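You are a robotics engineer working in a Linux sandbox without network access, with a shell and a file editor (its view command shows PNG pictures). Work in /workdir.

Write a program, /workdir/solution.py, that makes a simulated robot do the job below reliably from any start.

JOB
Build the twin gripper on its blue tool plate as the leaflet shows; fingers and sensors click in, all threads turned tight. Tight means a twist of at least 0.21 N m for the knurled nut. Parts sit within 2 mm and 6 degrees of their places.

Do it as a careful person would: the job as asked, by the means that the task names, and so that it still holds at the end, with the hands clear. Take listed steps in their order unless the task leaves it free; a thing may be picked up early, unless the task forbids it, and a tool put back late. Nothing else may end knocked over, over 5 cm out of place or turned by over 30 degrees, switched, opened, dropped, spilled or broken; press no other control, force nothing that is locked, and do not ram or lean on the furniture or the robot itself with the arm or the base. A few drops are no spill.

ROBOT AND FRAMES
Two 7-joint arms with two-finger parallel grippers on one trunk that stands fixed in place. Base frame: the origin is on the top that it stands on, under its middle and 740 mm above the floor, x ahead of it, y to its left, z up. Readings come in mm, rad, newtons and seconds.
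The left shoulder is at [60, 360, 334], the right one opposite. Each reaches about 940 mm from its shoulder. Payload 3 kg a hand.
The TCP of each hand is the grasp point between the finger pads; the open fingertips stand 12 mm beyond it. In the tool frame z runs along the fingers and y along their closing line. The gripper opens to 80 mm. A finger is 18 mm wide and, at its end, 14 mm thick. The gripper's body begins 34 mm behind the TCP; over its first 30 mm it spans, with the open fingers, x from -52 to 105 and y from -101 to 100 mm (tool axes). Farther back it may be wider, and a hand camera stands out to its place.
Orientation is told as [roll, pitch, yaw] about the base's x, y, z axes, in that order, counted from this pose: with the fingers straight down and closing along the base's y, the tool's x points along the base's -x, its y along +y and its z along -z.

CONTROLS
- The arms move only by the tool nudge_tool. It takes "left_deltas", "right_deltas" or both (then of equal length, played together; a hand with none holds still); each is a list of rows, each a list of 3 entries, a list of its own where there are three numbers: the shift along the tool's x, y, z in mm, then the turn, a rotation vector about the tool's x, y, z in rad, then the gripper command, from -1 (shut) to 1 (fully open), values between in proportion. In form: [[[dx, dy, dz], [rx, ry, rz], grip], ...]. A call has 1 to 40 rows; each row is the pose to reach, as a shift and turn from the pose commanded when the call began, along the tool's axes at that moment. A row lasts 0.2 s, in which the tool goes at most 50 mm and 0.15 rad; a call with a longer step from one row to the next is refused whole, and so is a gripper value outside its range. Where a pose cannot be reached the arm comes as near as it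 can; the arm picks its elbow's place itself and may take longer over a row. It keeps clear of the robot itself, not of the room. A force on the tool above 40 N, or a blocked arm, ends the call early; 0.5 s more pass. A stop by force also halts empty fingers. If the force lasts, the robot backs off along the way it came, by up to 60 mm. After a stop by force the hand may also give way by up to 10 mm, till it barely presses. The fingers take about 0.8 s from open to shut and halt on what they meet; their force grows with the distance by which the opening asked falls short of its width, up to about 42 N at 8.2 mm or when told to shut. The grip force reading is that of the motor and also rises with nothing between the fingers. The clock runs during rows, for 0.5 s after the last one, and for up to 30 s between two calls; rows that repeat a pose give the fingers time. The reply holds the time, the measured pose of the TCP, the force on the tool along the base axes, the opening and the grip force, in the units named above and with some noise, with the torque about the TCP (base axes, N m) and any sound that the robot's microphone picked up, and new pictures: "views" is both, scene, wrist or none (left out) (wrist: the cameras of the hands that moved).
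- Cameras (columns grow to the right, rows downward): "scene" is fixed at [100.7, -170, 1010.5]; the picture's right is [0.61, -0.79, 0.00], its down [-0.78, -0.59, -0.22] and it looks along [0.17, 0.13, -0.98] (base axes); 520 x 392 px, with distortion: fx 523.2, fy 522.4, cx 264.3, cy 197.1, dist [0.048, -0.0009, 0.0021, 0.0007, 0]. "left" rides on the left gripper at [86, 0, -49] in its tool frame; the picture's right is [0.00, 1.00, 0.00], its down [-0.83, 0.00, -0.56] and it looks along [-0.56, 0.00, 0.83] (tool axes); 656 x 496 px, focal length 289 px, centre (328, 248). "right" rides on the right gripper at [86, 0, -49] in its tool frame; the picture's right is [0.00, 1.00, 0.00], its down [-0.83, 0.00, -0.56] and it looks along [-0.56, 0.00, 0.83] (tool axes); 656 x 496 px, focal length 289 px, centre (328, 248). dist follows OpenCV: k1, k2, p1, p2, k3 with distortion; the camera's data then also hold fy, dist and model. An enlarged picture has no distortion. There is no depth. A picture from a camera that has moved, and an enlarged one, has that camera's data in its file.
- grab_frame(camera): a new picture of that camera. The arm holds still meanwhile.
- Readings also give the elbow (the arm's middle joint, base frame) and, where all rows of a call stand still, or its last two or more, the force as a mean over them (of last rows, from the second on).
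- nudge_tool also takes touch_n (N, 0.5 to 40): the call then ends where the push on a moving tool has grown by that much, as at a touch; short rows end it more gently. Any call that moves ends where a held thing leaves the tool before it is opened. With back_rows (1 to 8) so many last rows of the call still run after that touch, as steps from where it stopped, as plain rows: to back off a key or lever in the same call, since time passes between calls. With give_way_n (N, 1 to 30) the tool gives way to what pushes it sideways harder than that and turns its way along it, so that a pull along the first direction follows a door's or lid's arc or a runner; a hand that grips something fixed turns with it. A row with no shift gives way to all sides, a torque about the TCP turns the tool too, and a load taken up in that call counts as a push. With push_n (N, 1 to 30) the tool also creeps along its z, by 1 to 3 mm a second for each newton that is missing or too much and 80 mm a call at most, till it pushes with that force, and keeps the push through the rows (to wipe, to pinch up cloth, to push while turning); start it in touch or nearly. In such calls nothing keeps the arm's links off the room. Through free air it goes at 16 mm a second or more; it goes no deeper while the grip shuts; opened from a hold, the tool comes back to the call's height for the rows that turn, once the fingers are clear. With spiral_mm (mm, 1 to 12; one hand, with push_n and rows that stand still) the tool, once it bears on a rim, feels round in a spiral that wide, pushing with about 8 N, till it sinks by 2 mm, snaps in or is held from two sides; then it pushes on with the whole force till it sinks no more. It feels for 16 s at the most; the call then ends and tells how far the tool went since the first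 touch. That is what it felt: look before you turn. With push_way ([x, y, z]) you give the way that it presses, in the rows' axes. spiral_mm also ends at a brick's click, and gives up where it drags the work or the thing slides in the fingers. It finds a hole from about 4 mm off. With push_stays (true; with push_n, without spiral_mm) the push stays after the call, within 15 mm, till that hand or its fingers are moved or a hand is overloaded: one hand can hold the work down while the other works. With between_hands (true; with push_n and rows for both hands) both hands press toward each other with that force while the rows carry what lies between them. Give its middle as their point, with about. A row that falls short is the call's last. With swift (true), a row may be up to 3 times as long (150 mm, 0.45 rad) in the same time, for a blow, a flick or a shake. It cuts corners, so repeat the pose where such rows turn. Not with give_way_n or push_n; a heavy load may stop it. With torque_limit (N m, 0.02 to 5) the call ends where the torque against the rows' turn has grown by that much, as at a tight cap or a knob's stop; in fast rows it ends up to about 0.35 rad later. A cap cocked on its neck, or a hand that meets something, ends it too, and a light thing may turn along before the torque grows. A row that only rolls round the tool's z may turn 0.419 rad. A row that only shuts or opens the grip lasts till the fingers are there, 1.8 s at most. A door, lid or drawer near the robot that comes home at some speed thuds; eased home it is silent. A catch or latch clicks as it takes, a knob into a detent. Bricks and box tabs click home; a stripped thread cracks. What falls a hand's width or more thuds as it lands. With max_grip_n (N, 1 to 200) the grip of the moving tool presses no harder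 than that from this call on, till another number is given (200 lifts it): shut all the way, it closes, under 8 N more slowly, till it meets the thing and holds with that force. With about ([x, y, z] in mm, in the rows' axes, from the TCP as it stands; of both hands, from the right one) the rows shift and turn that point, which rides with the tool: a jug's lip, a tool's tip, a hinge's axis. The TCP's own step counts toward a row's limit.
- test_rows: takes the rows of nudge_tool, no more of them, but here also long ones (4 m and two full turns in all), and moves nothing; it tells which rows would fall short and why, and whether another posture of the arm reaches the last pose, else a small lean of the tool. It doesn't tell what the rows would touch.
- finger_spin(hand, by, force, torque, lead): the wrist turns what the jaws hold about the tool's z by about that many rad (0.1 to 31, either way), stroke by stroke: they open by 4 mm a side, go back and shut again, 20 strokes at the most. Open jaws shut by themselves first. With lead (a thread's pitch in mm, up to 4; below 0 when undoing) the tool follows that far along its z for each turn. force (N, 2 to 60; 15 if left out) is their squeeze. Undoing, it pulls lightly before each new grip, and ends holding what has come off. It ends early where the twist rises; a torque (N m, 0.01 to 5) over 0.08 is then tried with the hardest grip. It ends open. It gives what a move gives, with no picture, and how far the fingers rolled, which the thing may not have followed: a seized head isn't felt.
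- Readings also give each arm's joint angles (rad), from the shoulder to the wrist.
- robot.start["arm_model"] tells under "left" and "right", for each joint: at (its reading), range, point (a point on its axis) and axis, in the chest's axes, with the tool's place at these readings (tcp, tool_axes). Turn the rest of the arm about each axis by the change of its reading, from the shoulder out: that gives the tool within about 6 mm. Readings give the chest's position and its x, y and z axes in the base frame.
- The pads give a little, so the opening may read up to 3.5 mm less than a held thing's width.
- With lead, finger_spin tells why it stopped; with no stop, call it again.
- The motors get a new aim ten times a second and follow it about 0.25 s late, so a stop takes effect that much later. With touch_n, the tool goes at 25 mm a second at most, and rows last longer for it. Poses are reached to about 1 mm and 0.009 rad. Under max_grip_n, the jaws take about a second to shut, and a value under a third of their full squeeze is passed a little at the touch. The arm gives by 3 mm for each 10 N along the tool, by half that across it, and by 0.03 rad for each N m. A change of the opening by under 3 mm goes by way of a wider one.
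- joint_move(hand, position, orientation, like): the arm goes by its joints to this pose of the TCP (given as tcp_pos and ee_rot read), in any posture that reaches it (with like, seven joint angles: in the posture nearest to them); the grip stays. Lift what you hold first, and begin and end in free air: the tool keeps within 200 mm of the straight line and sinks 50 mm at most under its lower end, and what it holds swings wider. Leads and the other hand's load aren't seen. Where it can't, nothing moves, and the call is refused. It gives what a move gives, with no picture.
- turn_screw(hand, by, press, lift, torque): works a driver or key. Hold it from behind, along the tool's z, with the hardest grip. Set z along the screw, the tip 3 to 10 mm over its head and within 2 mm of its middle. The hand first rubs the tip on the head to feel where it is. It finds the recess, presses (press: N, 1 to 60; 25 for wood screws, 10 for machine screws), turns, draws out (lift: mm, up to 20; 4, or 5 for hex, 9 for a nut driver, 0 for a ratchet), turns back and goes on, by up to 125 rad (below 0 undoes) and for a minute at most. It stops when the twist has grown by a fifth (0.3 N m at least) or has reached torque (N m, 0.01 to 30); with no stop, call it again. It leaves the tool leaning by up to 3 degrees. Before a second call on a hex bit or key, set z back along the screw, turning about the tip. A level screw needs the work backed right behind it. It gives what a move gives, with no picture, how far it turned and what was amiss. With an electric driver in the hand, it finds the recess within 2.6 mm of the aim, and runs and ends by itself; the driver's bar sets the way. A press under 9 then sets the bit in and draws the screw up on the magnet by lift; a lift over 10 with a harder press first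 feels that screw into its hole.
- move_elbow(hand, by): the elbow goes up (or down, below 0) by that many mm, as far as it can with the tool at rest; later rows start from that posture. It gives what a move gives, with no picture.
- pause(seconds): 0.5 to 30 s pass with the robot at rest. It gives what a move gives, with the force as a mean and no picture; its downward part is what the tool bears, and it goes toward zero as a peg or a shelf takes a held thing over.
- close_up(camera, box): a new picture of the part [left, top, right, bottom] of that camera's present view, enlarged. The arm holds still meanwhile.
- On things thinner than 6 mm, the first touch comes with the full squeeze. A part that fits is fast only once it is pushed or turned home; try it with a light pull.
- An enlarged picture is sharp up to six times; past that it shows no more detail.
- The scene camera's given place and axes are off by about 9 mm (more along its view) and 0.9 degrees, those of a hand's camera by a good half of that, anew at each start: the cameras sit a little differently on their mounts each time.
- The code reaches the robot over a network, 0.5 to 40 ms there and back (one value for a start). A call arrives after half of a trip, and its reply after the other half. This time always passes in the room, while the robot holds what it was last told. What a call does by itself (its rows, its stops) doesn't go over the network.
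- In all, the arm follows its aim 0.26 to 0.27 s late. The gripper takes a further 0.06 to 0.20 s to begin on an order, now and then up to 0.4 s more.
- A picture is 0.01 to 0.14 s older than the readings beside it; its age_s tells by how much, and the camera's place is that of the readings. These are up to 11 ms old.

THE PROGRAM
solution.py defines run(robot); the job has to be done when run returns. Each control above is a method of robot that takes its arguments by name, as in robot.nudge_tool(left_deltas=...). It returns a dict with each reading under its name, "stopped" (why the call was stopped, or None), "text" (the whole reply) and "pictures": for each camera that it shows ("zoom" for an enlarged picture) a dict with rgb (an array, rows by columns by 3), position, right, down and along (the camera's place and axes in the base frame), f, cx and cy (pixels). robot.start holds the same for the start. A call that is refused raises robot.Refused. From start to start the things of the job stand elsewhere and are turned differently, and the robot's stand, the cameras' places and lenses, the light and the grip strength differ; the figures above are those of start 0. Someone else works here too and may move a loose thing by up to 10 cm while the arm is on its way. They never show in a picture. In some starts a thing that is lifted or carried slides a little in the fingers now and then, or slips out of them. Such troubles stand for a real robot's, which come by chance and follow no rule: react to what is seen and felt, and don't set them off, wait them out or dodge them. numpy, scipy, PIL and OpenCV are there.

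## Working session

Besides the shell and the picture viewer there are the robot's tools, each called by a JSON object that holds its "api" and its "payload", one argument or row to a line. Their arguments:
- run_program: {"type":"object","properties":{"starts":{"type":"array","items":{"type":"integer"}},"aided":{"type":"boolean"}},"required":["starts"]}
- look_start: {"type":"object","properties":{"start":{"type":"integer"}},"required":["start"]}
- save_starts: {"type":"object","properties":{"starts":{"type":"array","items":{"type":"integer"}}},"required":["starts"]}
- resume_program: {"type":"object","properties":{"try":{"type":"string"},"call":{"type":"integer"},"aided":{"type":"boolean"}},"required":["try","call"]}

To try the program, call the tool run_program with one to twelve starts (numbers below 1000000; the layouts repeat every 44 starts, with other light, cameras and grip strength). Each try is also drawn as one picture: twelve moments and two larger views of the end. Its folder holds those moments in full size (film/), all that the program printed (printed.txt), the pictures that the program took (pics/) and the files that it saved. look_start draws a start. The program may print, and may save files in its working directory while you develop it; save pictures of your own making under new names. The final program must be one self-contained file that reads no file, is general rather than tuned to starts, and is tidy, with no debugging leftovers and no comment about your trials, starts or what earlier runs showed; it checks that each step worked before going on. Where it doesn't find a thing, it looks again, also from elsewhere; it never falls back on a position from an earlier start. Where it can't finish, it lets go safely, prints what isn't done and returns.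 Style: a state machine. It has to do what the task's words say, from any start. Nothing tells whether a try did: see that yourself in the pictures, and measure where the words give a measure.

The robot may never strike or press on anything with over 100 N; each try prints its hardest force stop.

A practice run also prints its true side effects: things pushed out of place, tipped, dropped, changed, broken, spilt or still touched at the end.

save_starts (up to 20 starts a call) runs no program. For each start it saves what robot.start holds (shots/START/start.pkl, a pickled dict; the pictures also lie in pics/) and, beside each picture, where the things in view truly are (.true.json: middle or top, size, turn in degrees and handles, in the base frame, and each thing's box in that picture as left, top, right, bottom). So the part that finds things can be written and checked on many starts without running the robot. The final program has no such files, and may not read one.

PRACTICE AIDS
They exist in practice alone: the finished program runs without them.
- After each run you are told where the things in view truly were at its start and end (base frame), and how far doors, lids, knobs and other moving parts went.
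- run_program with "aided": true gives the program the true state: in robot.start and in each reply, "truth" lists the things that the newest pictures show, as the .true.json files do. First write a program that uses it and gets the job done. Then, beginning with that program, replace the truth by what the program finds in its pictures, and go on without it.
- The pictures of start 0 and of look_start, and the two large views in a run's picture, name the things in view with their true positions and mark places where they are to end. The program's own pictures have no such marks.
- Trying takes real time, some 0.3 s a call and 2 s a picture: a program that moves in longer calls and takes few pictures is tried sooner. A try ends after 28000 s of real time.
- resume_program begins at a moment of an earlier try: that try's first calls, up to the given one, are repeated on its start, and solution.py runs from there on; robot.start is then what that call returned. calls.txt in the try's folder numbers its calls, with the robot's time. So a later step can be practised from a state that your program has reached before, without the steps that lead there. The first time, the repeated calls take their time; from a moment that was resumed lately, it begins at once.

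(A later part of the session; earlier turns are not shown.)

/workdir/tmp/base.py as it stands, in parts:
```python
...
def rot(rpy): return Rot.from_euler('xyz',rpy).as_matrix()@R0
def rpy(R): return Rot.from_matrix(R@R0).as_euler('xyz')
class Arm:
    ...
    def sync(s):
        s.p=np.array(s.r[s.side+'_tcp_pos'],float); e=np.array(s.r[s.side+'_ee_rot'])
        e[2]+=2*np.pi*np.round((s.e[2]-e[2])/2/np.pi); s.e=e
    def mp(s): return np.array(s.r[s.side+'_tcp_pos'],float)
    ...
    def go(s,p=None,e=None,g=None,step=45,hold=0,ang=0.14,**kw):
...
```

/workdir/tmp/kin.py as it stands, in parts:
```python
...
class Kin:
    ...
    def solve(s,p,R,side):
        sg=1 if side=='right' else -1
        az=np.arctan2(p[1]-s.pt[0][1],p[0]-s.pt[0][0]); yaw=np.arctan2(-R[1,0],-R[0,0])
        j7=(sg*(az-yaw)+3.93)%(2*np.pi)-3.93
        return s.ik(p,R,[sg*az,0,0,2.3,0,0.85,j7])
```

```bash
cd /workdir && sed -e 's/, .stops so far[^]]*//' -e "s/\"[a-z]* joints allow a turn about the tool's z of: \[[^]]*\]\",*//" runs/010_start0/printed.txt | cut -c1-420; cat runs/010_start0/calls.txt | cut -c1-150 | head -70
```

```text
at         t=8.7 [ 450.  -140.8   22.3] F [-0.5 -0.5 -0.3] M [-0.03, 0.0, 0.03] w 29.5 0.0 []
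shut       t=9.8 [ 449.8 -140.8   23.2] F [-0.2 -0.3  0.4] M [0.05, 0.03, -0.04] w 10.7 41.8 []
lifted     t=10.9 [ 450.2 -141.4  150.6] F [-0.3 -0.4  0.1] M [0.01, 0.0, 0.0] w 10.7 42.1 []
above      t=13.8 [ 346.3 -130.7   40.3] F [-0.4  0.1 -0.4] M [0.0, 0.01, 0.01] w 10.7 42.1 []
STOP stopped in row 5 (right hand): the force on the tool changed by as much as was asked; the commanded pose now lies on the row's line, as far along as the tool got
touch      t=15.3 [ 347.  -130.3   34. ] F [-0.1  0.5 -0.6] M [0.0, 0.01, 0.04] w 10.7 42.4 [ "stopped in row 5 (right hand): the force on the tool changed by as much as was asked; the commanded pose now lies on the row's line, as far along as the tool got"]
push       t=32.9 [ 348.2 -133.4   25.8] F [1.7 4.9 6.4] M [0.04, -0.03, 0.02] w 10.7 42.1 [ 'the right tool went since the first touch: [0.8, -3.2, -0.3]']
pause      t=33.9 [ 348.1 -133.5   25.8] F [1.8 5.  7.8] M [0.07, -0.06, -0.02] w 10.7 41.8 []
open       t=35.3 [ 348.2 -133.7   25.7] F [-0.2 -0.1  0. ] M [0.0, 0.02, -0.02] w 29.8 0.0 []
[('tool plate', [330.0, -83.0, 14.0], -84.0, 0, [0.0, 27.0]), ('centring bush', [347.0, -133.0, 13.0], -117.0, 0, [3.0, 22.0])]
at         t=45.1 [480.   67.6  25.3] F [-0.6  1.  -0.3] M [0.01, -0.04, 0.02] w 30.4 0.1 []
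shut       t=46.3 [479.9  67.6  25.1] F [-0.1  0.  -0.4] M [0.02, 0.01, -0.01] w 10.5 42.3 []
lifted     t=47.4 [481.5  68.1 149.5] F [ 0.2 -0.6 -0.1] M [0.01, 0.0, -0.02] w 10.5 42.1 []
above      t=50.5 [338.4 -25.2  39.8] F [0.1 0.2 0.2] M [0.02, -0.01, 0.04] w 10.5 42.5 []
STOP stopped in row 3 (left hand): the force on the tool changed by as much as was asked; the commanded pose now lies on the row's line, as far along as the tool got
touch      t=51.7 [337.7 -26.1  36.9] F [ 0.7  0.5 -0.1] M [-0.02, 0.03, 0.02] w 10.5 42.0 [ "stopped in row 3 (left hand): the force on the tool changed by as much as was asked; the commanded pose now lies on the row's line, as far along as the tool got"]
STOP stopped in row 5 (left hand): it sank and bears again, or is held from two sides; the commanded pose is now the measured one
push       t=56.7 [335.7 -28.4  27.8] F [ 1.  -0.9  0.1] M [-0.02, 0.01, 0.01] w 10.5 41.9 [ 'the left tool went since the first touch: [-1.8, -2.2, -9.0]', 'stopped in row 5 (left hand): it sank and bears again, or is held from two sides; the commanded pose is now the measured one']
pause      t=57.7 [335.7 -28.4  27.8] F [-1.1 -0.2  0.6] M [0.01, 0.0, -0.04] w 10.5 42.2 []
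open       t=58.9 [335.7 -28.3  27.7] F [0.3 0.6 0.4] M [0.01, -0.01, 0.05] w 30.4 0.1 []
[('tool plate', [330.0, -82.0, 14.0], -84.0, 0, [0.0, 27.0]), ('centring bush', [347.0, -132.0, 13.0], -117.0, 0, [3.0, 22.0]), ('centring bush', [337.0, -28.0, 13.0], -158.0, 0, [3.0, 22.0])]
no ik [np.float64(114.96603592669675), np.float64(116.88562197777037), 150] [0, 0, np.float64(0.3839724354387525)] [ 1.4 -0.7  0.   3.   0.   0.6  1.7]
at         t=64.5 [115.7 115.3  43.7] F [-0.5 -0.8  0.6] M [0.03, -0.01, -0.03] w 70.3 0.1 []
shut       t=65.8 [115.6 115.4  43.6] F [ 0.  -0.9 -0.1] M [0.01, -0.02, -0.02] w 0.0 32.5 []
lifted     t=67.5 [115.1 115.   82.6] F [-0.3  0.4  0.6] M [0.0, -0.02, -0.01] w 0.0 32.2 ['left hand out of reach, approached as far as the arm can: row 2 (row 2: joint 4 at its end (1 is at the shoulder); short by 33.0 mm and 0.0 rad)', ]
above      t=73.1 [ 346.1 -130.4   72.9] F [0.3 0.1 0.4] M [-0.02, -0.03, -0.01] w 0.0 31.9 []
touch      t=75.5 [ 346.6 -129.7   50.4] F [-0.4 -0.2  0.7] M [-0.01, 0.01, 0.01] w 0.0 31.6 []
STOP stopped in row 5 (left hand): the force on the tool passed its limit at 40 N (the readings are from after the stop); the commanded pose is now the measured one
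push       t=81.1 [ 350.1 -128.7   34.7] F [ 0.2 -0.2  0.8] M [0.04, 0.04, -0.01] w 8.2 0.1 [ 'the left tool went since the first touch: [3.1, 1.2, 0.3]']
pause      t=82.2 [ 349.9 -128.5   34.4] F [ 0.4 -0.2  0.5] M [0.01, 0.03, 0.01] w 0.0 0.0 ['stops so far: 1, the hardest at 40 N']
open       t=83.7 [ 349.7 -128.5   33.9] F [ 0.1 -0.4  0. ] M [0.0, 0.0, -0.03] w 70.1 0.1 []
[('tool plate', [331.0, -82.0, 14.0], -84.0, 0, [0.0, 27.0]), ('centring bush', [348.0, -132.0, 13.0], -117.0, 0, [3.0, 22.0]), ('centring bush', [337.0, -29.0, 13.0], -158.0, 0, [3.0, 22.0])]
at         t=91.5 [352.2 144.9  44.3] F [0.5 0.2 0.7] M [0.0, 0.06, 0.06] w 70.1 0.1 []
shut       t=93.4 [352.2 145.   44.3] F [ 0.6 -0.8  0.1] M [-0.01, -0.01, -0.03] w 45.7 41.8 []
lifted     t=94.6 [351.3 145.4 149.9] F [ 0.8  0.1 -2.2] M [0.0, -0.01, 0.02] w 45.7 42.1 []
above      t=100.4 [336.8 -28.5  76.2] F [-0.4 -0.2 -2. ] M [0.01, 0.0, -0.02] w 45.7 41.9 []
STOP stopped in row 5 (left hand): the force on the tool changed by as much as was asked; the commanded pose now lies on the row's line, as far along as the tool got
touch      t=101.9 [336.5 -26.9  69.5] F [ 0.6  0.2 -2.4] M [-0.01, -0.02, -0.02] w 45.7 42.2 []
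push       t=119.9 [339.  -25.5  55.9] F [-4.4  3.3  7.3] M [-0.03, 0.02, -0.04] w 45.7 42.2 [ 'the left tool went since the first touch: [2.9, 1.7, -0.3]']
pause      t=120.9 [339.  -25.6  55.9] F [-3.1  3.8  7.6] M [-0.02, -0.01, -0.05] w 45.7 42.3 ['stops so far: 1, the hardest at 40 N']
open       t=122.3 [338.8 -25.4  55.9] F [ 0.6 -0.3 -0.3] M [0.0, 0.03, 0.02] w 69.9 0.0 []
[('tool plate', [331.0, -79.0, 14.0], -85.0, 0, [0.0, 27.0]), ('centring bush', [348.0, -130.0, 13.0], -117.0, 0, [3.0, 22.0]), ('centring bush', [338.0, -26.0, 13.0], -96.0, 0, [3.0, 22.0]), ('gripper body', [311.0, -29.0, 41.0], -84.0, 0, [12.0, 70.0])]
at         t=129.3 [114.  -68.4  22. ] F [0.4 0.7 7.5] M [0.11, -0.58, 0.03] w 49.7 0.1 []
shut       t=130.4 [114.2 -68.5  22.1] F [-0.5  0.7  6.6] M [0.11, -0.67, 0.05] w 26.8 41.8 []
lifted     t=131.6 [114.  -68.  148.8] F [-0.1  0.  -1.6] M [-0.01, 0.02, 0.04] w 26.8 41.4 []
above      t=135.7 [ 292.5 -133.8   50.7] F [ 0.   0.6 -0.5] M [0.02, 0.0, 0.01] w 26.8 41.9 []
STOP stopped in row 3 (left hand): the force on the tool changed by as much as was asked; the commanded pose now lies on the row's line, as far along as the tool got
touch      t=136.8 [ 292.7 -134.7   48.7] F [0.  1.1 0.3] M [0.07, 0.05, -0.01] w 26.7 41.5 []
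push       t=153.8 [ 296.3 -136.4   48.9] F [2.2 2.8 4.7] M [-0.01, -0.06, -0.01] w 26.9 42.4 [ 'the left tool went since the first touch: [3.3, -1.5, 0.0]']
pause      t=154.8 [ 296.3 -136.4   48.9] F [2.7 2.3 3.1] M [0.0, -0.01, 0.01] w 26.9 41.7 ['stops so far: 1, the hardest at 40 N']
spin       t=221.6 [ 296.  -133.9   45.1] F [ 0.1 -0.2  0. ] M [0.0, 0.0, 0.0] w 42.1 0.0 ['stops so far: 1, the hardest at 40 N', 'fingers rolled: 20.944', 'strokes: 7']
spin       t=287.7 [ 294.7 -131.    44.1] F [ 0.1 -0.6  0.4] M [-0.01, 0.0, 0.0] w 42.8 0.1 ['stops so far: 1, the hardest at 40 N', 'fingers rolled: 15.708', 'strokes: 6']
spin       t=347.4 [ 294.4 -126.9   44.9] F [ 0.9  0.5 -0.7] M [-0.01, 0.04, 0.0] w 41.7 0.0 ['stops so far: 1, the hardest at 40 N', 'fingers rolled: 6.842', 'strokes: 6', 'stopped: the twist at the wrist rose to the torque asked for']
open       t=348.4 [ 294.4 -126.9   44.9] F [-0.4  0.4  0.3] M [0.01, -0.01, 0.0] w 49.4 0.1 []
[('tool plate', [344.0, -78.0, 14.0], -96.0, 0, [0.0, 27.0]), ('centring bush', [351.0, -131.0, 13.0], -130.0, 0, [3.0, 22.0]), ('centring bush', [361.0, -28.0, 13.0], -106.0, 0, [3.0, 22.0]), ('gripper body', [334.0, -25.0, 41.0], -96.0, 0, [12.0, 70.0]), ('knurled nut', [297.0, -126.0, 28.0], -139.0, 0, [20.0, 36.0])]
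at         t=354.0 [258.9 119.5  20.3] F [-0.3  0.5 -0.4] M [-0.01, 0.0, 0.0] w 49.4 0.0 []
shut       t=355.1 [259.  119.5  20.2] F [-0.3  0.4  0.5] M [-0.01, 0.01, -0.01] w 27.0 41.9 []
lifted     t=356.3 [258.2 119.3 152.3] F [ 0.5 -0.7 -0.5] M [0.0, 0.0, 0.02] w 27.0 42.2 []
above      t=361.0 [283.2 -31.6  51.3] F [ 0.8  0.  -1. ] M [0.0, 0.0, -0.02] w 27.0 41.9 []
touch      t=362.8 [282.7 -31.6  35.8] F [ 0.3  0.  -0.3] M [-0.01, -0.01, 0.02] w 27.0 42.2 []
STOP stopped in row 5 (left hand): it sank and bears again, or is held from two sides; the commanded pose is now the measured one
push       t=370.5 [280.3 -32.9  26.7] F [-0.1 -0.1  0.6] M [0.05, -0.01, 0.0] w 27.0 41.7 [ 'the left tool went since the first touch: [-2.4, -1.2, -8.2]']
pause      t=371.6 [280.4 -33.   26.7] F [-0.8  0.6  0.9] M [0.02, 0.0, -0.03] w 27.0 42.3 ['stops so far: 1, the hardest at 40 N']
spin       t=418.7 [280.7 -31.2  37.6] F [0.  0.2 0.3] M [-0.03, -0.02, 0.0] w 0.0 32.9 ['stops so far: 1, the hardest at 40 N', 'fingers rolled: 1.501', 'strokes: 2', 'stopped: the grip shut on nothing']
open       t=420.0 [280.7 -31.2  37.6] F [ 0.4 -0.8 -0.3] M [-0.02, -0.01, 0.0] w 49.7 0.1 []
[('tool plate', [359.0, -117.0, 14.0], -95.0, 0, [0.0, 27.0]), ('centring bush', [366.0, -170.0, 13.0], -131.0, 0, [3.0, 22.0]), ('centring bush', [376.0, -66.0, 13.0], -118.0, 2, [3.0, 22.0]), ('gripper body', [349.0, -63.0, 41.0], -95.0, 0, [12.0, 70.0]), ('knurled nut', [312.0, -165.0, 28.0], -139.0, 0, [20.0, 36.0]), ('knurled nut', [282.0, -27.0, 8.0], -55.0, 0, [0.0, 16.0])]
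at         t=425.1 [198.6 -52.5  50.9] F [-0.3  0.1  0.1] M [0.02, 0.0, 0.0] w 35.9 0.0 []
shut       t=426.2 [198.6 -52.5  50.9] F [ 0.5 -0.9 -0.8] M [0.01, -0.02, 0.03] w 13.1 41.7 []
lifted     t=427.4 [198.  -53.6 149.7] F [0.4 0.  0.4] M [0.02, 0.01, -0.02] w 13.1 42.3 []
STOP stopped in row 4 (left hand): the force on the tool passed its limit at 40 N (the readings are from after the stop); the commanded pose is now the measured one
above      t=431.1 [373.  -23.7  82. ] F [-0.3  1.5  2.3] M [-0.03, 0.0, 0.02] w 13.1 42.5 []
STOP stopped in row 2 (left hand): the force on the tool changed by as much as was asked; the commanded pose now lies on the row's line, as far along as the tool got
touch      t=432.1 [372.8 -23.5  82.1] F [0.3 1.1 0.4] M [-0.03, -0.02, -0.01] w 13.1 41.8 []
STOP stopped in row 5 (left hand): it sank and bears again, or is held from two sides; the commanded pose is now the measured one
push       t=440.7 [375.4 -19.6  69.3] F [ 0.9 -0.9  1.6] M [-0.06, -0.05, 0.02] w 13.1 41.8 [ 'the left tool went since the first touch: [2.6, 3.8, -12.8]']
pause      t=441.8 [375.4 -19.6  69.3] F [ 0.1 -0.1 -0.7] M [-0.01, -0.02, -0.04] w 13.1 42.3 ['stops so far: 2, the hardest at 40 N']
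open       t=442.9 [377.  -16.7  72.8] F [-0.9 12.  10.4] M [-0.19, -0.02, -0.08] w 34.5 0.1 []
[('tool plate', [362.0, -117.0, 14.0], -96.0, 0, [0.0, 27.0]), ('centring bush', [368.0, -171.0, 13.0], -132.0, 0, [3.0, 22.0]), ('centring bush', [380.0, -67.0, 13.0], -120.0, 0, [3.0, 22.0]), ('gripper body', [353.0, -64.0, 41.0], -97.0, 0, [12.0, 70.0]), ('knurled nut', [314.0, -164.0, 28.0], -140.0, 0, [20.0, 36.0]), ('knurled nut', [282.0, -27.0, 8.0], -55.0, 0, [0.0, 16.0])]
at         t=447.9 [124.8 -11.1  45.4] F [ 0.   0.8 -1. ] M [0.02, -0.04, -0.01] w 36.1 0.2 []
shut       t=449.2 [124.8 -11.   45.4] F [0.4 0.1 0. ] M [0.04, -0.01, 0.03] w 15.3 42.0 []
lifted     t=450.4 [122.6 -11.3 151.2] F [ 0.4  0.2 -0.4] M [0.05, 0.01, 0.01] w 15.3 41.8 []
above      t=455.0 [337.1 -37.7 117.9] F [ 0.6  0.7 -1.3] M [0.01, -0.02, 0.04] w 15.3 41.6 []
touch      t=457.0 [337.8 -38.6  98.2] F [-0.4  0.5 -1.6] M [0.03, -0.02, -0.02] w 15.3 41.6 []
push       t=476.8 [341.1 -38.7  57.3] F [-0.4  2.   9.6] M [0.13, 0.01, -0.03] w 15.3 42.4 [ 'the left tool went since the first touch: [3.1, 0.2, 0.0]']
pause      t=477.8 [341.2 -38.8  57.3] F [1.  2.7 8.4] M [0.12, 0.01, 0.02] w 15.3 42.2 ['stops so far: 2, the hardest at 40 N']
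open       t=479.2 [340.3 -39.3  57.9] F [-2.6 -0.6  1. ] M [0.01, -0.07, -0.02] w 36.1 0.0 []
[('tool plate', [366.0, -117.0, 14.0], -98.0, 0, [0.0, 27.0]), ('centring bush', [370.0, -170.0, 13.0], -134.0, 0, [3.0, 22.0]), ('centring bush', [385.0, -67.0, 13.0], -123.0, 1, [3.0, 22.0]), ('gripper body', [359.0, -63.0, 41.0], -99.0, 0, [12.0, 70.0]), ('knurled nut', [317.0, -162.0, 28.0], -141.0, 0, [20.0, 36.0]), ('knurled nut', [282.0, -27.0, 8.0], -55.0, 0, [0.0, 16.0]), ('flat finger', [347.0, -37.0, 39.0]
1 1.4 s nudge_tool
2 4.3 s joint_move
3 6.3 s joint_move
4 7.5 s nudge_tool
5 8.7 s nudge_tool
6 9.8 s nudge_tool
7 10.9 s nudge_tool
8 11.0 s close_up
9 12.3 s joint_move
10 13.8 s nudge_tool
11 13.9 s close_up
12 15.3 s nudge_tool
13 32.9 s nudge_tool
14 33.9 s pause
15 35.3 s nudge_tool
16 36.6 s nudge_tool
17 36.7 s grab_frame
18 39.9 s joint_move
19 42.8 s joint_move
20 44.0 s nudge_tool
21 45.1 s nudge_tool
22 46.3 s nudge_tool
23 47.4 s nudge_tool
24 47.5 s close_up
25 49.0 s joint_move
26 50.5 s nudge_tool
27 50.6 s close_up
28 51.7 s nudge_tool
29 56.7 s nudge_tool
30 57.7 s pause
31 58.9 s nudge_tool
32 60.2 s nudge_tool
33 60.2 s grab_frame
34 63.3 s nudge_tool
35 64.5 s nudge_tool
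36 65.8 s nudge_tool
37 67.5 s nudge_tool
38 67.6 s close_up
39 71.7 s joint_move
40 73.1 s nudge_tool
41 73.1 s close_up
42 75.5 s nudge_tool
43 81.1 s nudge_tool
44 82.2 s pause
45 83.7 s nudge_tool
46 85.1 s nudge_tool
47 85.1 s grab_frame
48 89.5 s joint_move
49 90.4 s nudge_tool
50 91.5 s nudge_tool
51 93.4 s nudge_tool
52 94.6 s nudge_tool
53 94.6 s close_up
54 99.1 s joint_move
55 100.4 s nudge_tool
56 100.5 s close_up
57 101.9 s nudge_tool
58 119.9 s nudge_tool
59 120.9 s pause
60 122.3 s nudge_tool
61 123.4 s nudge_tool
62 123.5 s grab_frame
63 127.0 s joint_move
64 128.2 s nudge_tool
65 129.3 s nudge_tool
66 130.4 s nudge_tool
67 131.6 s nudge_tool
68 131.6 s close_up
69 134.1 s joint_move
70 135.7 s nudge_tool
```

View /workdir/runs/010_start0/film.png

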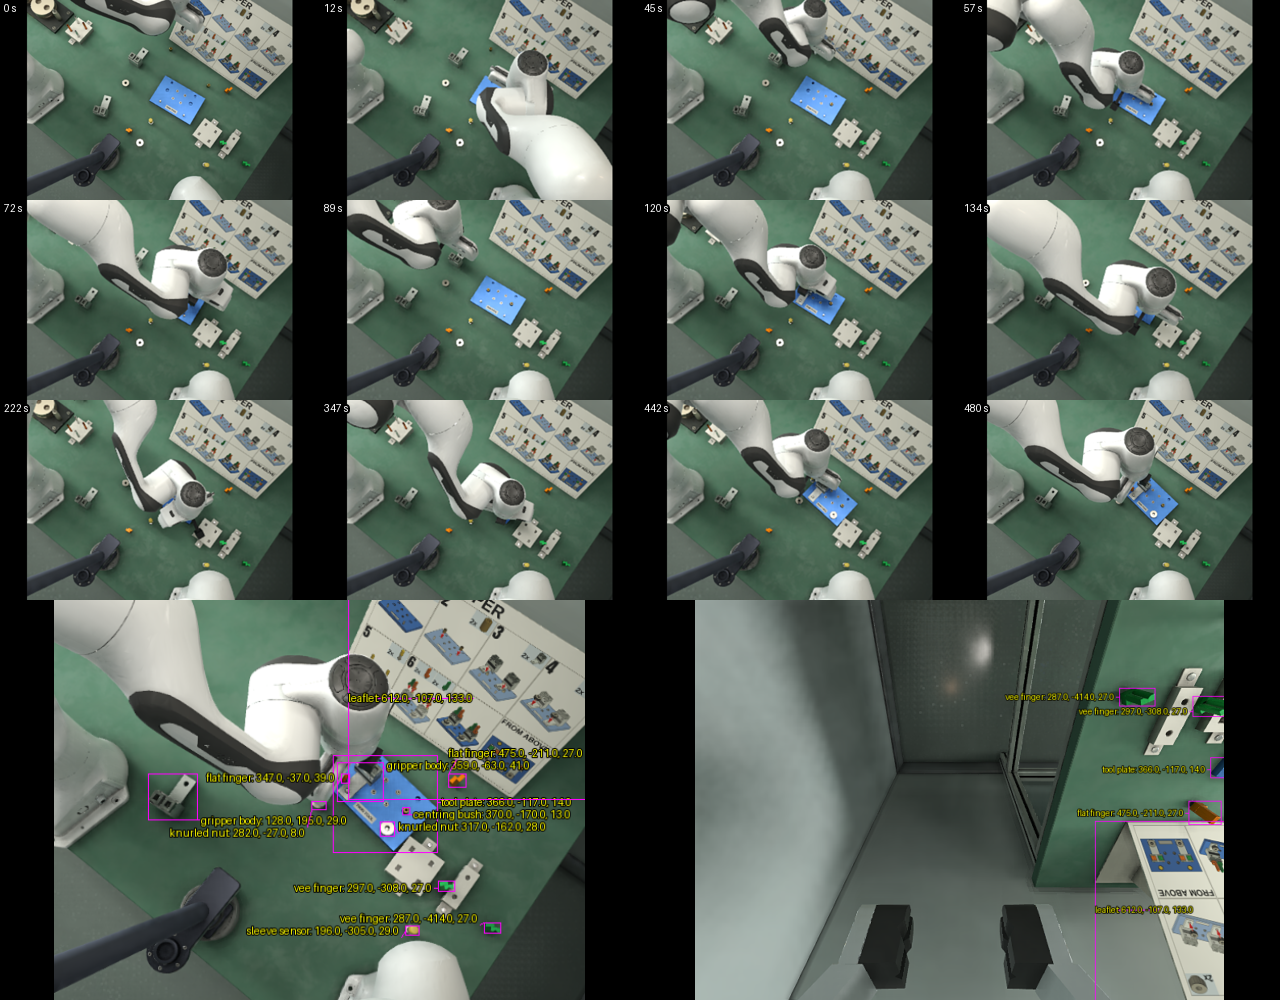

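```bash
cd /workdir
cat > tmp/e0.py <<'EOF'
np.set_printoptions(suppress=True,precision=2,linewidth=200)
def Rz(a): return np.array([[np.cos(a),-np.sin(a),0],[np.sin(a),np.cos(a),0],[0,0,1]])
def say(A,tag):
    r=A.r; s=A.side
    extra=[l[:90] for l in r['text'].split('\n') if not l.startswith(('t:','left_','right_','chest','stops so','left joints','right joints'))]
    print(f"{tag:8s} t={r['t']:.1f}",np.array(r[s+'_tcp_pos']),np.array(r[s+'_ee_rot'])*57.3,'F',np.array(r[s+'_force']),'M',r[s+'_moment'],'w',r[s+'_grip_width'],r[s+'_grasp_force'],*extra)
def jump(A,p,e):
    k=Kin(A.robot.start,A.side); q,err=k.solve(np.array(p,float),rot(e),A.side)
    if err>2e-3: print('no ik',p,e,q.round(2)); return False
    try: A.r=A.robot.joint_move(hand=A.side,position=[float(v) for v in p],orientation=rpy(rot(e)).tolist(),like=q.tolist())
    except A.robot.Refused as x: print('refused',x); return False
    A.p=np.array(p,float); A.e=np.array(e,float)
    if A.r['stopped']: print(A.r['stopped'])
    return True
def near(robot,c=(330,-79),d=100,cam='scene'):
    r=robot.grab_frame(camera=cam)
    print([ (t['name'],t['centre'],t['yaw'],t['tilt'],t['foot_top_z']) for t in r['truth'] if np.hypot(t['centre'][0]-c[0],t['centre'][1]-c[1])<d])
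    return r['truth']
EOF
cat > tmp/e2.py <<'EOF'
def run(robot):
    L=Arm(robot,'left'); A=Arm(robot,'right')
    L.go([380,72,330]); 
    jump(L,[340,-30,260],[0,0,0.5]); say(L,'jump')
    T=np.array([340,-30,180.])
    L.go(T); say(L,'go')
    for k in range(3): L.r=robot.pause(seconds=1); say(L,'pause')
    for k in range(3): L.go(hold=4); say(L,'hold')
    for k in range(4):
        L.go(L.p+T-L.mp()); say(L,'corr'); print(L.p)
    for k in range(6):
        L.go(L.p+[0.3,0,0]); say(L,'x+.3')
    for k in range(6):
        L.go(L.p+[-0.3,0,0]); say(L,'x-.3')
    for k in range(6):
        L.go(L.p+[0,0,-2]); say(L,'z-2')
    for k in range(3):
        L.go(L.p+[0,0,-6],step=1,touch_n=5); say(L,'z-6 t')
    for k in range(3):
        L.go(L.p+[0,0,-10],step=10); say(L,'z-10')
    print(L.p)
    for k in range(3):
        L.go(e=L.e+[0,0,-1.5],ang=0.4); say(L,'roll-'); print(L.r['left_joint angles'])
        L.go(e=L.e+[0,0,1.5],ang=0.4); say(L,'roll+'); print(L.r['left_joint angles'])
    jump(L,[600,-100,360],[0,0,0.5]); say(L,'jump')
    jump(L,[200,-300,260],[0,0,-1]); say(L,'jump')
    T=np.array([200,-300,150.])
    L.go(T); say(L,'go')
    for k in range(4):
        L.go(L.p+T-L.mp()); say(L,'corr'); print(L.p)
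    for k in range(3):
        L.go(L.p+[0,0,-6],step=1,touch_n=5); say(L,'z-6 t')
    print(L.r['text'])
EOF
cat tmp/kin.py tmp/base.py tmp/e0.py tmp/e2.py > solution.py
```

```text
(no output)
```

{"api": "run_program", "payload": {
  "starts": [0],
  "aided": true
}}

```text
start 0: the program ran to its end; ended at 60 s after 53 calls; force stops 0; side effects: none; picture: runs/011_start0/film.png
truly, at the start (base frame, mm): tool plate middle [330.0, -79.0, 14.0], turned -84.0 degrees; centring bush middle [449.0, -141.0, 10.0], turned -103.0 degrees; gripper body middle [140.0, 127.0, 29.0], turned 112.0 degrees; centring bush middle [481.0, 68.0, 10.0], turned -164.0 degrees; gripper body middle [379.0, 146.0, 29.0], turned 93.0 degrees; knurled nut middle [113.0, -68.0, 8.0], turned -145.0 degrees; vee finger middle [297.0, -308.0, 27.0], turned -135.0 degrees; flat finger middle [475.0, -211.0, 27.0], turned 79.0 degrees; sleeve sensor middle [199.0, -53.0, 29.0], turned 160.0 degrees; knurled nut middle [259.0, 119.0, 8.0], turned -48.0 degrees; vee finger middle [287.0, -414.0, 27.0], turned -153.0 degrees; flat finger middle [124.0, -11.0, 27.0], turned 6.0 degrees; sleeve sensor middle [196.0, -305.0, 29.0], turned 109.0 degrees; leaflet middle [612.0, -107.0, 133.0], turned -90.0 degrees; copper sleeve middle [337.0, 385.0, 39.0], turned 90.0 degrees; aluminium sleeve middle [293.0, 385.0, 39.0], turned 90.0 degrees
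truly, at the end (base frame, mm): tool plate middle [330.0, -79.0, 14.0], turned -84.0 degrees; centring bush middle [449.0, -141.0, 10.0], turned -103.0 degrees; gripper body middle [140.0, 127.0, 29.0], turned 112.0 degrees; centring bush middle [481.0, 68.0, 10.0], turned -164.0 degrees; gripper body middle [379.0, 146.0, 29.0], turned 93.0 degrees; knurled nut middle [113.0, -68.0, 8.0], turned -145.0 degrees; flat finger middle [475.0, -211.0, 27.0], turned 79.0 degrees; vee finger middle [287.0, -414.0, 27.0], turned -153.0 degrees; flat finger middle [124.0, -11.0, 27.0], turned 6.0 degrees; sleeve sensor middle [196.0, -305.0, 29.0], turned 109.0 degrees; leaflet middle [612.0, -107.0, 133.0], turned -90.0 degrees
M [-0.01, -0.02, -0.03] w 80.0 0.0
[0.922, 0.19, 0.023, 2.47, -0.005, 0.48, 1.457]
jump     t=48.2 [ 600.2 -100.1  360.5] [-0.17  0.11 28.59] F [0.1 0.2 0.4] M [0.0, 0.03, 0.0] w 80.0 0.0
refused it found no way there; nothing moved
jump     t=48.2 [ 600.2 -100.1  360.5] [-0.17  0.11 28.59] F [0.1 0.2 0.4] M [0.0, 0.03, 0.0] w 80.0 0.0
go       t=51.6 [ 246.4 -276.   171.6] [-0.17  0.   28.71] F [-1.1 -0.4  0.6] M [0.02, -0.04, 0.02] w 80.0 0.2 left hand out of reach, approached as far as the arm can: row 10 (row 10: the arm would me
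corr     t=52.3 [ 246.5 -275.9  171.8] [-0.17  0.11 28.59] F [1.  0.3 0.7] M [0.01, -0.01, 0.0] w 80.0 0.1 left hand out of reach, approached as far as the arm can: row 1 (row 1: the arm would meet
[ 153.6 -324.   128.4]
corr     t=53.1 [ 246.5 -275.9  171.7] [-0.17  0.11 28.59] F [ 0.9  1.1 -0.2] M [-0.01, 0.0, 0.01] w 80.0 0.1 left hand out of reach, approached as far as the arm can: row 1 (row 1: the arm would meet
[ 107.1 -348.1  106.6]
corr     t=53.8 [ 246.6 -275.9  171.7] [-0.17  0.11 28.59] F [ 0.  -0.4 -0.5] M [-0.02, 0.02, -0.01] w 80.0 0.0 left hand out of reach, approached as far as the arm can: row 1 (row 1: the arm would meet
[  60.6 -372.2   84.9]
corr     t=54.6 [ 246.6 -275.9  171.7] [-0.17  0.11 28.59] F [-0.5  0.   0.1] M [0.0, -0.01, 0.0] w 80.0 0.2 left hand out of reach, approached as far as the arm can: row 1 (row 1: the arm would meet
[  14.  -396.3   63.2]
z-6 t    t=56.3 [ 245.3 -277.8  167.1] [-0.17  0.11 28.59] F [0.5 0.2 0. ] M [-0.04, -0.02, -0.01] w 80.0 0.2
z-6 t    t=58.1 [ 246.2 -277.2  160.6] [-0.17  0.11 28.59] F [-0.6 -0.4 -0.2] M [0.01, -0.02, 0.01] w 80.0 0.0
z-6 t    t=59.8 [ 246.2 -277.8  154.7] [-0.17  0.11 28.59] F [-0.5 -0.1  0.5] M [-0.02, 0.0, 0.01] w 80.0 0.0
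t: 59.8
left_tcp_pos: [246.2, -277.8, 154.7]
left_ee_rot: [-0.003, 0.002, 0.499]
left_force: [-0.5, -0.1, 0.5]
left_moment: [-0.02, 0.0, 0.01]
left_grip_width: 80.0
left_grasp_force: 0.0
left_joint angles: [0.78, 0.644, 0.581, 1.74, -0.438, 0.885, 2.051]
left_elbow: [199.7, 155.0, 543.2]
right_tcp_pos: [478.5, -471.5, 303.7]
right_ee_rot: [0.0, 0.0, 0.0]
right_force: [-0.2, 0.3, 0.2]
right_moment: [-0.02, 0.01, -0.02]
right_grip_width: 80.0
right_grasp_force: 0.1
right_joint angles: [-0.279, -0.311, 0.017, 2.484, 0.007, 0.969, -0.267]
right_elbow: [44.5, -354.2, 659.3]
left joints allow a turn about the tool's z of: [5.934, 0.0]
chest position: [0.0, 0.0, 333.9]
chest axes: [[1.0, 0.0, 0.0], [0.0, 1.0, 0.0], [0.0, 0.0, 1.0]]
```

```bash
cd /workdir && cut -c1-200 runs/011_start0/printed.txt
```

```text
jump     t=3.2 [339.7 -30.2 260.1] [-0.23 -0.11 28.71] F [ 0.3 -0.3  0.2] M [0.0, -0.01, 0.01] w 80.0 0.0
go       t=4.1 [340.1 -29.3 179.9] [ 0.   -0.11 28.71] F [-0.1  0.7  1.4] M [0.01, -0.01, 0.02] w 80.0 0.0
pause    t=5.7 [340.3 -29.6 179.4] [ 0.   -0.11 28.59] F [-0.3  0.   0.8] M [0.04, 0.0, -0.02] w 80.0 0.1
pause    t=7.2 [340.3 -29.6 179.4] [ 0.   -0.11 28.59] F [0.3 0.6 0.4] M [-0.02, -0.01, -0.03] w 80.0 0.0
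pause    t=8.7 [340.3 -29.6 179.4] [ 0.   -0.11 28.59] F [-0.3  0.2  0.1] M [0.0, -0.01, -0.01] w 80.0 0.0
hold     t=10.3 [340.3 -29.6 179.4] [ 0.   -0.11 28.59] F [0.1 0.9 0.3] M [0.04, -0.01, -0.04] w 80.0 0.1
hold     t=11.8 [340.3 -29.6 179.4] [ 0.   -0.11 28.59] F [-0.3 -0.2  0.4] M [0.0, 0.01, -0.02] w 80.0 0.0
hold     t=13.4 [340.3 -29.6 179.4] [ 0.   -0.11 28.59] F [ 1.   0.  -0.2] M [0.01, 0.03, -0.01] w 80.0 0.0
corr     t=14.1 [340.3 -29.6 180.4] [ 0.   -0.11 28.59] F [ 0.4  0.3 -0.3] M [0.0, -0.02, 0.01] w 80.0 0.0
[339.7 -30.4 180.6]
corr     t=14.9 [339.4 -30.6 180.6] [ 0.   -0.11 28.59] F [ 0.1  0.2 -0.1] M [-0.02, -0.03, 0.02] w 80.0 0.0
[339.4 -30.8 180.2]
corr     t=15.6 [339.5 -30.6 179.4] [ 0.   -0.11 28.59] F [0.1 1.1 0.7] M [-0.04, -0.02, 0.02] w 80.0 0.1
[340.  -30.2 179.6]
corr     t=16.4 [339.9 -29.1 180.4] [ 0.   -0.11 28.59] F [-0.7 -0.5 -0.3] M [0.01, 0.0, 0.01] w 80.0 0.1
[340.5 -29.6 180.2]
x+.3     t=17.1 [339.9 -29.2 180.3] [ 0.   -0.11 28.59] F [ 0.  -0.4 -0.2] M [-0.01, 0.0, 0.0] w 80.0 0.1
x+.3     t=17.9 [339.9 -29.2 180.3] [ 0.   -0.11 28.59] F [-0.2 -0.9 -0.4] M [-0.01, -0.01, -0.01] w 80.0 0.0
x+.3     t=18.6 [341.6 -29.3 180.3] [ 0.   -0.11 28.59] F [0.  0.5 0.4] M [0.0, 0.02, -0.02] w 80.0 0.0
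x+.3     t=19.4 [341.5 -29.3 180.3] [ 0.   -0.11 28.59] F [-0.3  1.2 -0.2] M [0.01, 0.0, 0.05] w 80.0 0.0
x+.3     t=20.1 [341.5 -29.3 180.3] [ 0.   -0.11 28.59] F [-0.9 -0.9  0.6] M [0.0, -0.01, 0.03] w 80.0 0.0
x+.3     t=20.9 [341.6 -29.4 180.3] [ 0.   -0.11 28.59] F [-0.1  0.4  0.3] M [-0.01, 0.0, -0.01] w 80.0 0.1
x-.3     t=21.6 [341.6 -29.3 180.2] [ 0.   -0.11 28.59] F [-0.1  0.1  0.7] M [0.0, 0.02, 0.0] w 80.0 0.1
x-.3     t=22.4 [341.5 -29.2 180.2] [ 0.   -0.11 28.59] F [0.4 0.  0.2] M [0.0, -0.01, 0.02] w 80.0 0.0
x-.3     t=23.1 [341.5 -29.2 180.2] [ 0.   -0.11 28.59] F [ 0.   1.3 -0.5] M [-0.02, -0.02, 0.0] w 80.0 0.0
x-.3     t=23.9 [340.7 -30.  180.1] [ 0.   -0.11 28.59] F [-0.7  0.5  1.3] M [-0.03, 0.04, -0.01] w 80.0 0.0
x-.3     t=24.6 [340.8 -29.9 180.1] [ 0.   -0.11 28.59] F [-0.2 -0.4 -0.4] M [-0.02, -0.01, 0.02] w 80.0 0.0
x-.3     t=25.4 [340.8 -29.9 180.1] [ 0.   -0.11 28.59] F [-0.3  0.2  0.6] M [-0.01, -0.01, 0.0] w 80.0 0.0
z-2      t=26.1 [340.1 -30.5 178. ] [ 0.   -0.11 28.59] F [-0.2  0.2  0.2] M [-0.02, 0.0, 0.01] w 80.0 0.0
z-2      t=26.9 [339.9 -30.6 176.9] [ 0.   -0.11 28.59] F [ 0.1 -0.7  0.7] M [0.01, 0.02, -0.04] w 80.0 0.0
z-2      t=27.6 [340.2 -28.8 175. ] [ 0.   -0.11 28.59] F [-0.4  0.1  0.2] M [0.02, 0.0, -0.02] w 80.0 0.1
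z-2      t=28.4 [340.4 -29.4 172.1] [ 0.   -0.11 28.59] F [ 0.2 -0.4  0.4] M [0.02, -0.01, 0.04] w 80.0 0.1
z-2      t=29.1 [340.5 -29.4 169.8] [ 0.   -0.11 28.59] F [-0.2  0.2  0.6] M [0.01, -0.01, 0.01] w 80.0 0.0
z-2      t=29.9 [340.5 -29.5 168.6] [ 0.   -0.11 28.59] F [ 0.1 -0.2  0. ] M [0.03, 0.0, 0.01] w 80.0 0.1
z-6 t    t=31.6 [340.3 -29.1 162.9] [ 0.   -0.11 28.59] F [ 0.2 -0.2 -0.8] M [0.0, -0.02, 0.02] w 80.0 0.1
z-6 t    t=33.4 [340.9 -29.8 157.1] [ 0.   -0.11 28.59] F [-0.6  0.5 -0.1] M [-0.04, 0.01, 0.02] w 80.0 0.1
z-6 t    t=35.1 [340.1 -29.5 150.9] [ 0.   -0.11 28.59] F [-0.3  0.2 -0.2] M [0.05, -0.02, -0.02] w 80.0 0.1
z-10     t=35.9 [340.  -29.2 141.4] [ 0.   -0.11 28.59] F [-0.3 -0.5  0.4] M [0.02, 0.0, -0.05] w 80.0 0.1
z-10     t=36.6 [339.9 -29.2 129.8] [ 0.   -0.11 28.59] F [ 0.2 -0.2 -0.8] M [-0.01, -0.01, 0.02] w 80.0 0.0
z-10     t=37.4 [338.9 -29.9 120.6] [ 0.   -0.11 28.71] F [-0.4  0.5  0. ] M [0.03, 0.02, -0.01] w 80.0 0.0
[340.5 -29.6 120.2]
roll-    t=38.7 [339.7 -29.7 120.2] [ -0.11   0.   -57.59] F [0.5 0.2 0.9] M [0.02, 0.01, -0.01] w 80.0 0.0
[0.714, 0.194, 0.223, 2.47, -0.086, 0.487, 0.003]
roll+    t=40.1 [340.2 -29.4 120.1] [-0.11  0.   28.94] F [-0.5 -0.3 -0.9] M [0.03, -0.06, -0.01] w 80.0 0.0
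[0.899, 0.188, 0.045, 2.471, -0.019, 0.48, 1.466]
roll-    t=41.4 [340.9 -29.7 121.2] [ -0.11   0.   -57.47] F [ 1.5 -0.3 -0.4] M [-0.02, 0.0, 0.02] w 80.0 0.1
[0.682, 0.194, 0.251, 2.466, -0.096, 0.489, 0.01]
roll+    t=42.8 [340.6 -29.8 120. ] [-0.11  0.   28.99] F [ 0.7 -0.2  0.3] M [0.0, -0.01, -0.05] w 80.0 0.1
[0.874, 0.19, 0.068, 2.47, -0.03, 0.48, 1.473]
roll-    t=44.1 [340.3 -30.  120.1] [ -0.17   0.   -57.7 ] F [ 0.3  0.  -0.5] M [-0.03, -0.01, -0.03] w 80.0 0.1
[0.658, 0.199, 0.274, 2.466, -0.106, 0.487, 0.016]
roll+    t=45.5 [340.9 -30.  120.3] [-0.23  0.11 29.11] F [-0.7  0.6  0.4] M [-0.01, -0.02, -0.03] w 80.0 0.0
[0.922, 0.19, 0.023, 2.47, -0.005, 0.48, 1.457]
jump     t=48.2 [ 600.2 -100.1  360.5] [-0.17  0.11 28.59] F [0.1 0.2 0.4] M [0.0, 0.03, 0.0] w 80.0 0.0
refused it found no way there; nothing moved
jump     t=48.2 [ 600.2 -100.1  360.5] [-0.17  0.11 28.59] F [0.1 0.2 0.4] M [0.0, 0.03, 0.0] w 80.0 0.0
go       t=51.6 [ 246.4 -276.   171.6] [-0.17  0.   28.71] F [-1.1 -0.4  0.6] M [0.02, -0.04, 0.02] w 80.0 0.2 left hand out of reach, approached as far as the arm can: row 10 (row 10: the arm would m
corr     t=52.3 [ 246.5 -275.9  171.8] [-0.17  0.11 28.59] F [1.  0.3 0.7] M [0.01, -0.01, 0.0] w 80.0 0.1 left hand out of reach, approached as far as the arm can: row 1 (row 1: the arm would meet
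[ 153.6 -324.   128.4]
corr     t=53.1 [ 246.5 -275.9  171.7] [-0.17  0.11 28.59] F [ 0.9  1.1 -0.2] M [-0.01, 0.0, 0.01] w 80.0 0.1 left hand out of reach, approached as far as the arm can: row 1 (row 1: the arm would meet
[ 107.1 -348.1  106.6]
corr     t=53.8 [ 246.6 -275.9  171.7] [-0.17  0.11 28.59] F [ 0.  -0.4 -0.5] M [-0.02, 0.02, -0.01] w 80.0 0.0 left hand out of reach, approached as far as the arm can: row 1 (row 1: the arm would me
[  60.6 -372.2   84.9]
corr     t=54.6 [ 246.6 -275.9  171.7] [-0.17  0.11 28.59] F [-0.5  0.   0.1] M [0.0, -0.01, 0.0] w 80.0 0.2 left hand out of reach, approached as far as the arm can: row 1 (row 1: the arm would meet
[  14.  -396.3   63.2]
z-6 t    t=56.3 [ 245.3 -277.8  167.1] [-0.17  0.11 28.59] F [0.5 0.2 0. ] M [-0.04, -0.02, -0.01] w 80.0 0.2
z-6 t    t=58.1 [ 246.2 -277.2  160.6] [-0.17  0.11 28.59] F [-0.6 -0.4 -0.2] M [0.01, -0.02, 0.01] w 80.0 0.0
z-6 t    t=59.8 [ 246.2 -277.8  154.7] [-0.17  0.11 28.59] F [-0.5 -0.1  0.5] M [-0.02, 0.0, 0.01] w 80.0 0.0
t: 59.8
left_tcp_pos: [246.2, -277.8, 154.7]
left_ee_rot: [-0.003, 0.002, 0.499]
left_force: [-0.5, -0.1, 0.5]
left_moment: [-0.02, 0.0, 0.01]
left_grip_width: 80.0
left_grasp_force: 0.0
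left_joint angles: [0.78, 0.644, 0.581, 1.74, -0.438, 0.885, 2.051]
left_elbow: [199.7, 155.0, 543.2]
right_tcp_pos: [478.5, -471.5, 303.7]
right_ee_rot: [0.0, 0.0, 0.0]
right_force: [-0.2, 0.3, 0.2]
right_moment: [-0.02, 0.01, -0.02]
right_grip_width: 80.0
right_grasp_force: 0.1
right_joint angles: [-0.279, -0.311, 0.017, 2.484, 0.007, 0.969, -0.267]
right_elbow: [44.5, -354.2, 659.3]
left joints allow a turn about the tool's z of: [5.934, 0.0]
chest position: [0.0, 0.0, 333.9]
chest axes: [[1.0, 0.0, 0.0], [0.0, 1.0, 0.0], [0.0, 0.0, 1.0]]
```

```bash
cd /workdir
cat > tmp/e3.py <<'EOF'
def truth(robot,name,c,cam='left'):
    r=robot.grab_frame(camera=cam)
    return min((t for t in r['truth'] if t['name']==name),key=lambda t:np.hypot(t['centre'][0]-c[0],t['centre'][1]-c[1]))
def pick(A,xy,z,yaw,op):
    jump(A,[*xy,150],[0,0,yaw])
    A.go([*xy,z+30],g=op/40-1); A.go([*xy,z],step=15,hold=1); 
    A.go(g=-1); say(A,'shut'); 
    A.go([*xy,150])
def run(robot):
    L=Arm(robot,'left'); L.g=0.75
    py=np.radians(-84.6); c=np.array([331,-79.])
    def W(x,y): return (Rz(py)@[x,y,0])[:2]+c
    pick(L,[259,119],20,np.radians(-84),50)
    xy=W(-52,-42)+[0.3,0.3]
    jump(L,[*xy,150],[0,0,py+np.pi/2+0.6]); L.go([*xy,52],hold=1); say(L,'above')
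    L.go([*xy,40],step=1,touch_n=3); L.sync(); say(L,'touch')
    for k in range(40):
        L.go(e=L.e+[0,0,-1.2],ang=0.3,push_n=4,torque_limit=0.15); L.sync(); say(L,'turn')
        st=L.r['stopped']
        if k%6==0 or st: near(robot,cam='left')
        if st: break
        L.go(g=34/40-1); 
        L.go(e=[0,0,py+np.pi/2+0.6],ang=0.41)
        L.go(g=-1); 
        if k<4: say(L,'shut')
    for k in range(12):
        L.go(e=L.e+[0,0,-0.02],hold=2); say(L,'tight')
        if k%3==2: near(robot,cam='left')
    L.go(g=0); L.go([*L.p[:2],160]); near(robot,cam='left')
EOF
cat tmp/kin.py tmp/base.py tmp/e0.py tmp/e3.py > solution.py
```

```text
(no output)
```

{"api": "resume_program", "payload": {
  "try": "010_start0",
  "call": 62,
  "aided": true
}}

```text
start 0: the program ran to its end; ended at 182 s after 42 calls; force stops 2, the hardest at 40 N; side effects: none; picture: runs/012_start0/film.png
truly, at the start (base frame, mm): tool plate middle [330.0, -79.0, 14.0], turned -84.0 degrees; centring bush middle [449.0, -141.0, 10.0], turned -103.0 degrees; gripper body middle [140.0, 127.0, 29.0], turned 112.0 degrees; centring bush middle [481.0, 68.0, 10.0], turned -164.0 degrees; gripper body middle [379.0, 146.0, 29.0], turned 93.0 degrees; knurled nut middle [113.0, -68.0, 8.0], turned -145.0 degrees; vee finger middle [297.0, -308.0, 27.0], turned -135.0 degrees; flat finger middle [475.0, -211.0, 27.0], turned 79.0 degrees; sleeve sensor middle [199.0, -53.0, 29.0], turned 160.0 degrees; knurled nut middle [259.0, 119.0, 8.0], turned -48.0 degrees; vee finger middle [287.0, -414.0, 27.0], turned -153.0 degrees; flat finger middle [124.0, -11.0, 27.0], turned 6.0 degrees; sleeve sensor middle [196.0, -305.0, 29.0], turned 109.0 degrees; leaflet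 middle [612.0, -107.0, 133.0], turned -90.0 degrees; copper sleeve middle [337.0, 385.0, 39.0], turned 90.0 degrees; aluminium sleeve middle [293.0, 385.0, 39.0], turned 90.0 degrees
truly, at the end (base frame, mm): tool plate middle [334.0, -77.0, 14.0], turned -84.0 degrees; centring bush middle [351.0, -127.0, 13.0], turned -115.0 degrees; gripper body middle [128.0, 197.0, 29.0], turned 95.0 degrees; centring bush middle [341.0, -24.0, 13.0], turned -158.0 degrees; gripper body middle [321.0, -88.0, 33.0], turned 12.0 degrees; knurled nut middle [113.0, -68.0, 8.0], turned -145.0 degrees; vee finger middle [297.0, -308.0, 27.0], turned -135.0 degrees; flat finger middle [475.0, -211.0, 27.0], turned 79.0 degrees; sleeve sensor middle [199.0, -53.0, 29.0], turned 160.0 degrees; knurled nut middle [243.0, -38.0, 8.0], turned 175.0 degrees; vee finger middle [287.0, -414.0, 27.0], turned -153.0 degrees; flat finger middle [124.0, -11.0, 27.0], turned 6.0 degrees; sleeve sensor middle [196.0, -305.0, 29.0], turned 109.0 degrees; leaflet middle [612.0, -107.0, 133.0], turned -90.0 degrees; copper sleeve middle [337.0, 385.0, 39.0], turned 90.0 degrees
 27.0]), ('centring bush', [351.0, -127.0, 13.0], -115.0, 0, [3.0, 22.0]), ('centring bush', [341.0, -24.0, 13.0], -158.0, 0, [3.0, 22.0]), ('gripper body', [320.0, -86.0, 33.0], 9.0, 90, [4.0, 62.0]), ('knurled nut', [243.0, -38.0, 8.0], 175.0, 180, [0.0, 16.0])]
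tight    t=170.3 [283.9 -30.6  39.5] [ 0.11  0.11 25.61] F [-0.3  0.3  0.3] M [0.02, -0.01, 0.0] w 0.0 0.2
tight    t=171.4 [283.8 -30.6  39.9] [ 0.11  0.06 24.47] F [-0.3  0.5  0.1] M [-0.01, 0.01, -0.02] w 0.0 0.0
tight    t=172.6 [283.8 -30.6  39.8] [ 0.11  0.11 23.49] F [-1.1 -0.3 -0.8] M [-0.01, -0.02, -0.03] w 0.0 0.1
[('tool plate', [334.0, -77.0, 14.0], -84.0, 0, [0.0, 27.0]), ('centring bush', [351.0, -127.0, 13.0], -115.0, 0, [3.0, 22.0]), ('centring bush', [341.0, -24.0, 13.0], -158.0, 0, [3.0, 22.0]), ('gripper body', [320.0, -86.0, 33.0], 9.0, 90, [4.0, 62.0]), ('knurled nut', [243.0, -38.0, 8.0], 175.0, 180, [0.0, 16.0])]
tight    t=173.8 [284.5 -30.2  39.9] [ 0.11  0.11 22.18] F [-0.9  0.6 -0.9] M [0.0, 0.01, 0.01] w 0.0 0.0
tight    t=174.9 [284.5 -30.3  39.9] [ 0.11  0.11 21.03] F [0.3 0.7 0.3] M [0.0, 0.01, 0.0] w 0.0 0.1
tight    t=176.1 [284.5 -30.2  39.8] [ 0.11  0.11 20.  ] F [-0.6 -0.5 -0.6] M [-0.01, 0.02, 0.01] w 0.0 0.1
[('tool plate', [334.0, -77.0, 14.0], -84.0, 0, [0.0, 27.0]), ('centring bush', [351.0, -127.0, 13.0], -115.0, 0, [3.0, 22.0]), ('centring bush', [341.0, -24.0, 13.0], -158.0, 0, [3.0, 22.0]), ('gripper body', [320.0, -86.0, 33.0], 9.0, 90, [4.0, 62.0]), ('knurled nut', [243.0, -38.0, 8.0], 175.0, 180, [0.0, 16.0])]
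tight    t=177.3 [284.5 -30.3  39.5] [ 0.11  0.11 18.68] F [-1.2  0.8 -0.1] M [-0.01, -0.02, -0.02] w 0.0 0.0
tight    t=178.4 [284.5 -30.3  39.5] [ 0.06  0.11 17.71] F [0.3 0.4 1. ] M [0.0, 0.03, 0.0] w 0.0 0.0
tight    t=179.6 [284.5 -30.3  39.5] [ 0.11  0.11 16.39] F [ 0.8 -0.3  0.5] M [-0.02, 0.0, -0.04] w 0.0 0.1
[('tool plate', [334.0, -77.0, 14.0], -84.0, 0, [0.0, 27.0]), ('centring bush', [351.0, -127.0, 13.0], -115.0, 0, [3.0, 22.0]), ('centring bush', [341.0, -24.0, 13.0], -158.0, 0, [3.0, 22.0]), ('gripper body', [320.0, -86.0, 33.0], 9.0, 90, [4.0, 62.0]), ('knurled nut', [243.0, -38.0, 8.0], 175.0, 180, [0.0, 16.0])]
[('tool plate', [334.0, -77.0, 14.0], -84.0, 0, [0.0, 27.0]), ('centring bush', [351.0, -127.0, 13.0], -115.0, 0, [3.0, 22.0]), ('centring bush', [341.0, -24.0, 13.0], -158.0, 0, [3.0, 22.0]), ('gripper body', [321.0, -88.0, 33.0], 12.0, 90, [3.0, 62.0]), ('knurled nut', [243.0, -38.0, 8.0], 175.0, 180, [0.0, 16.0])]
```

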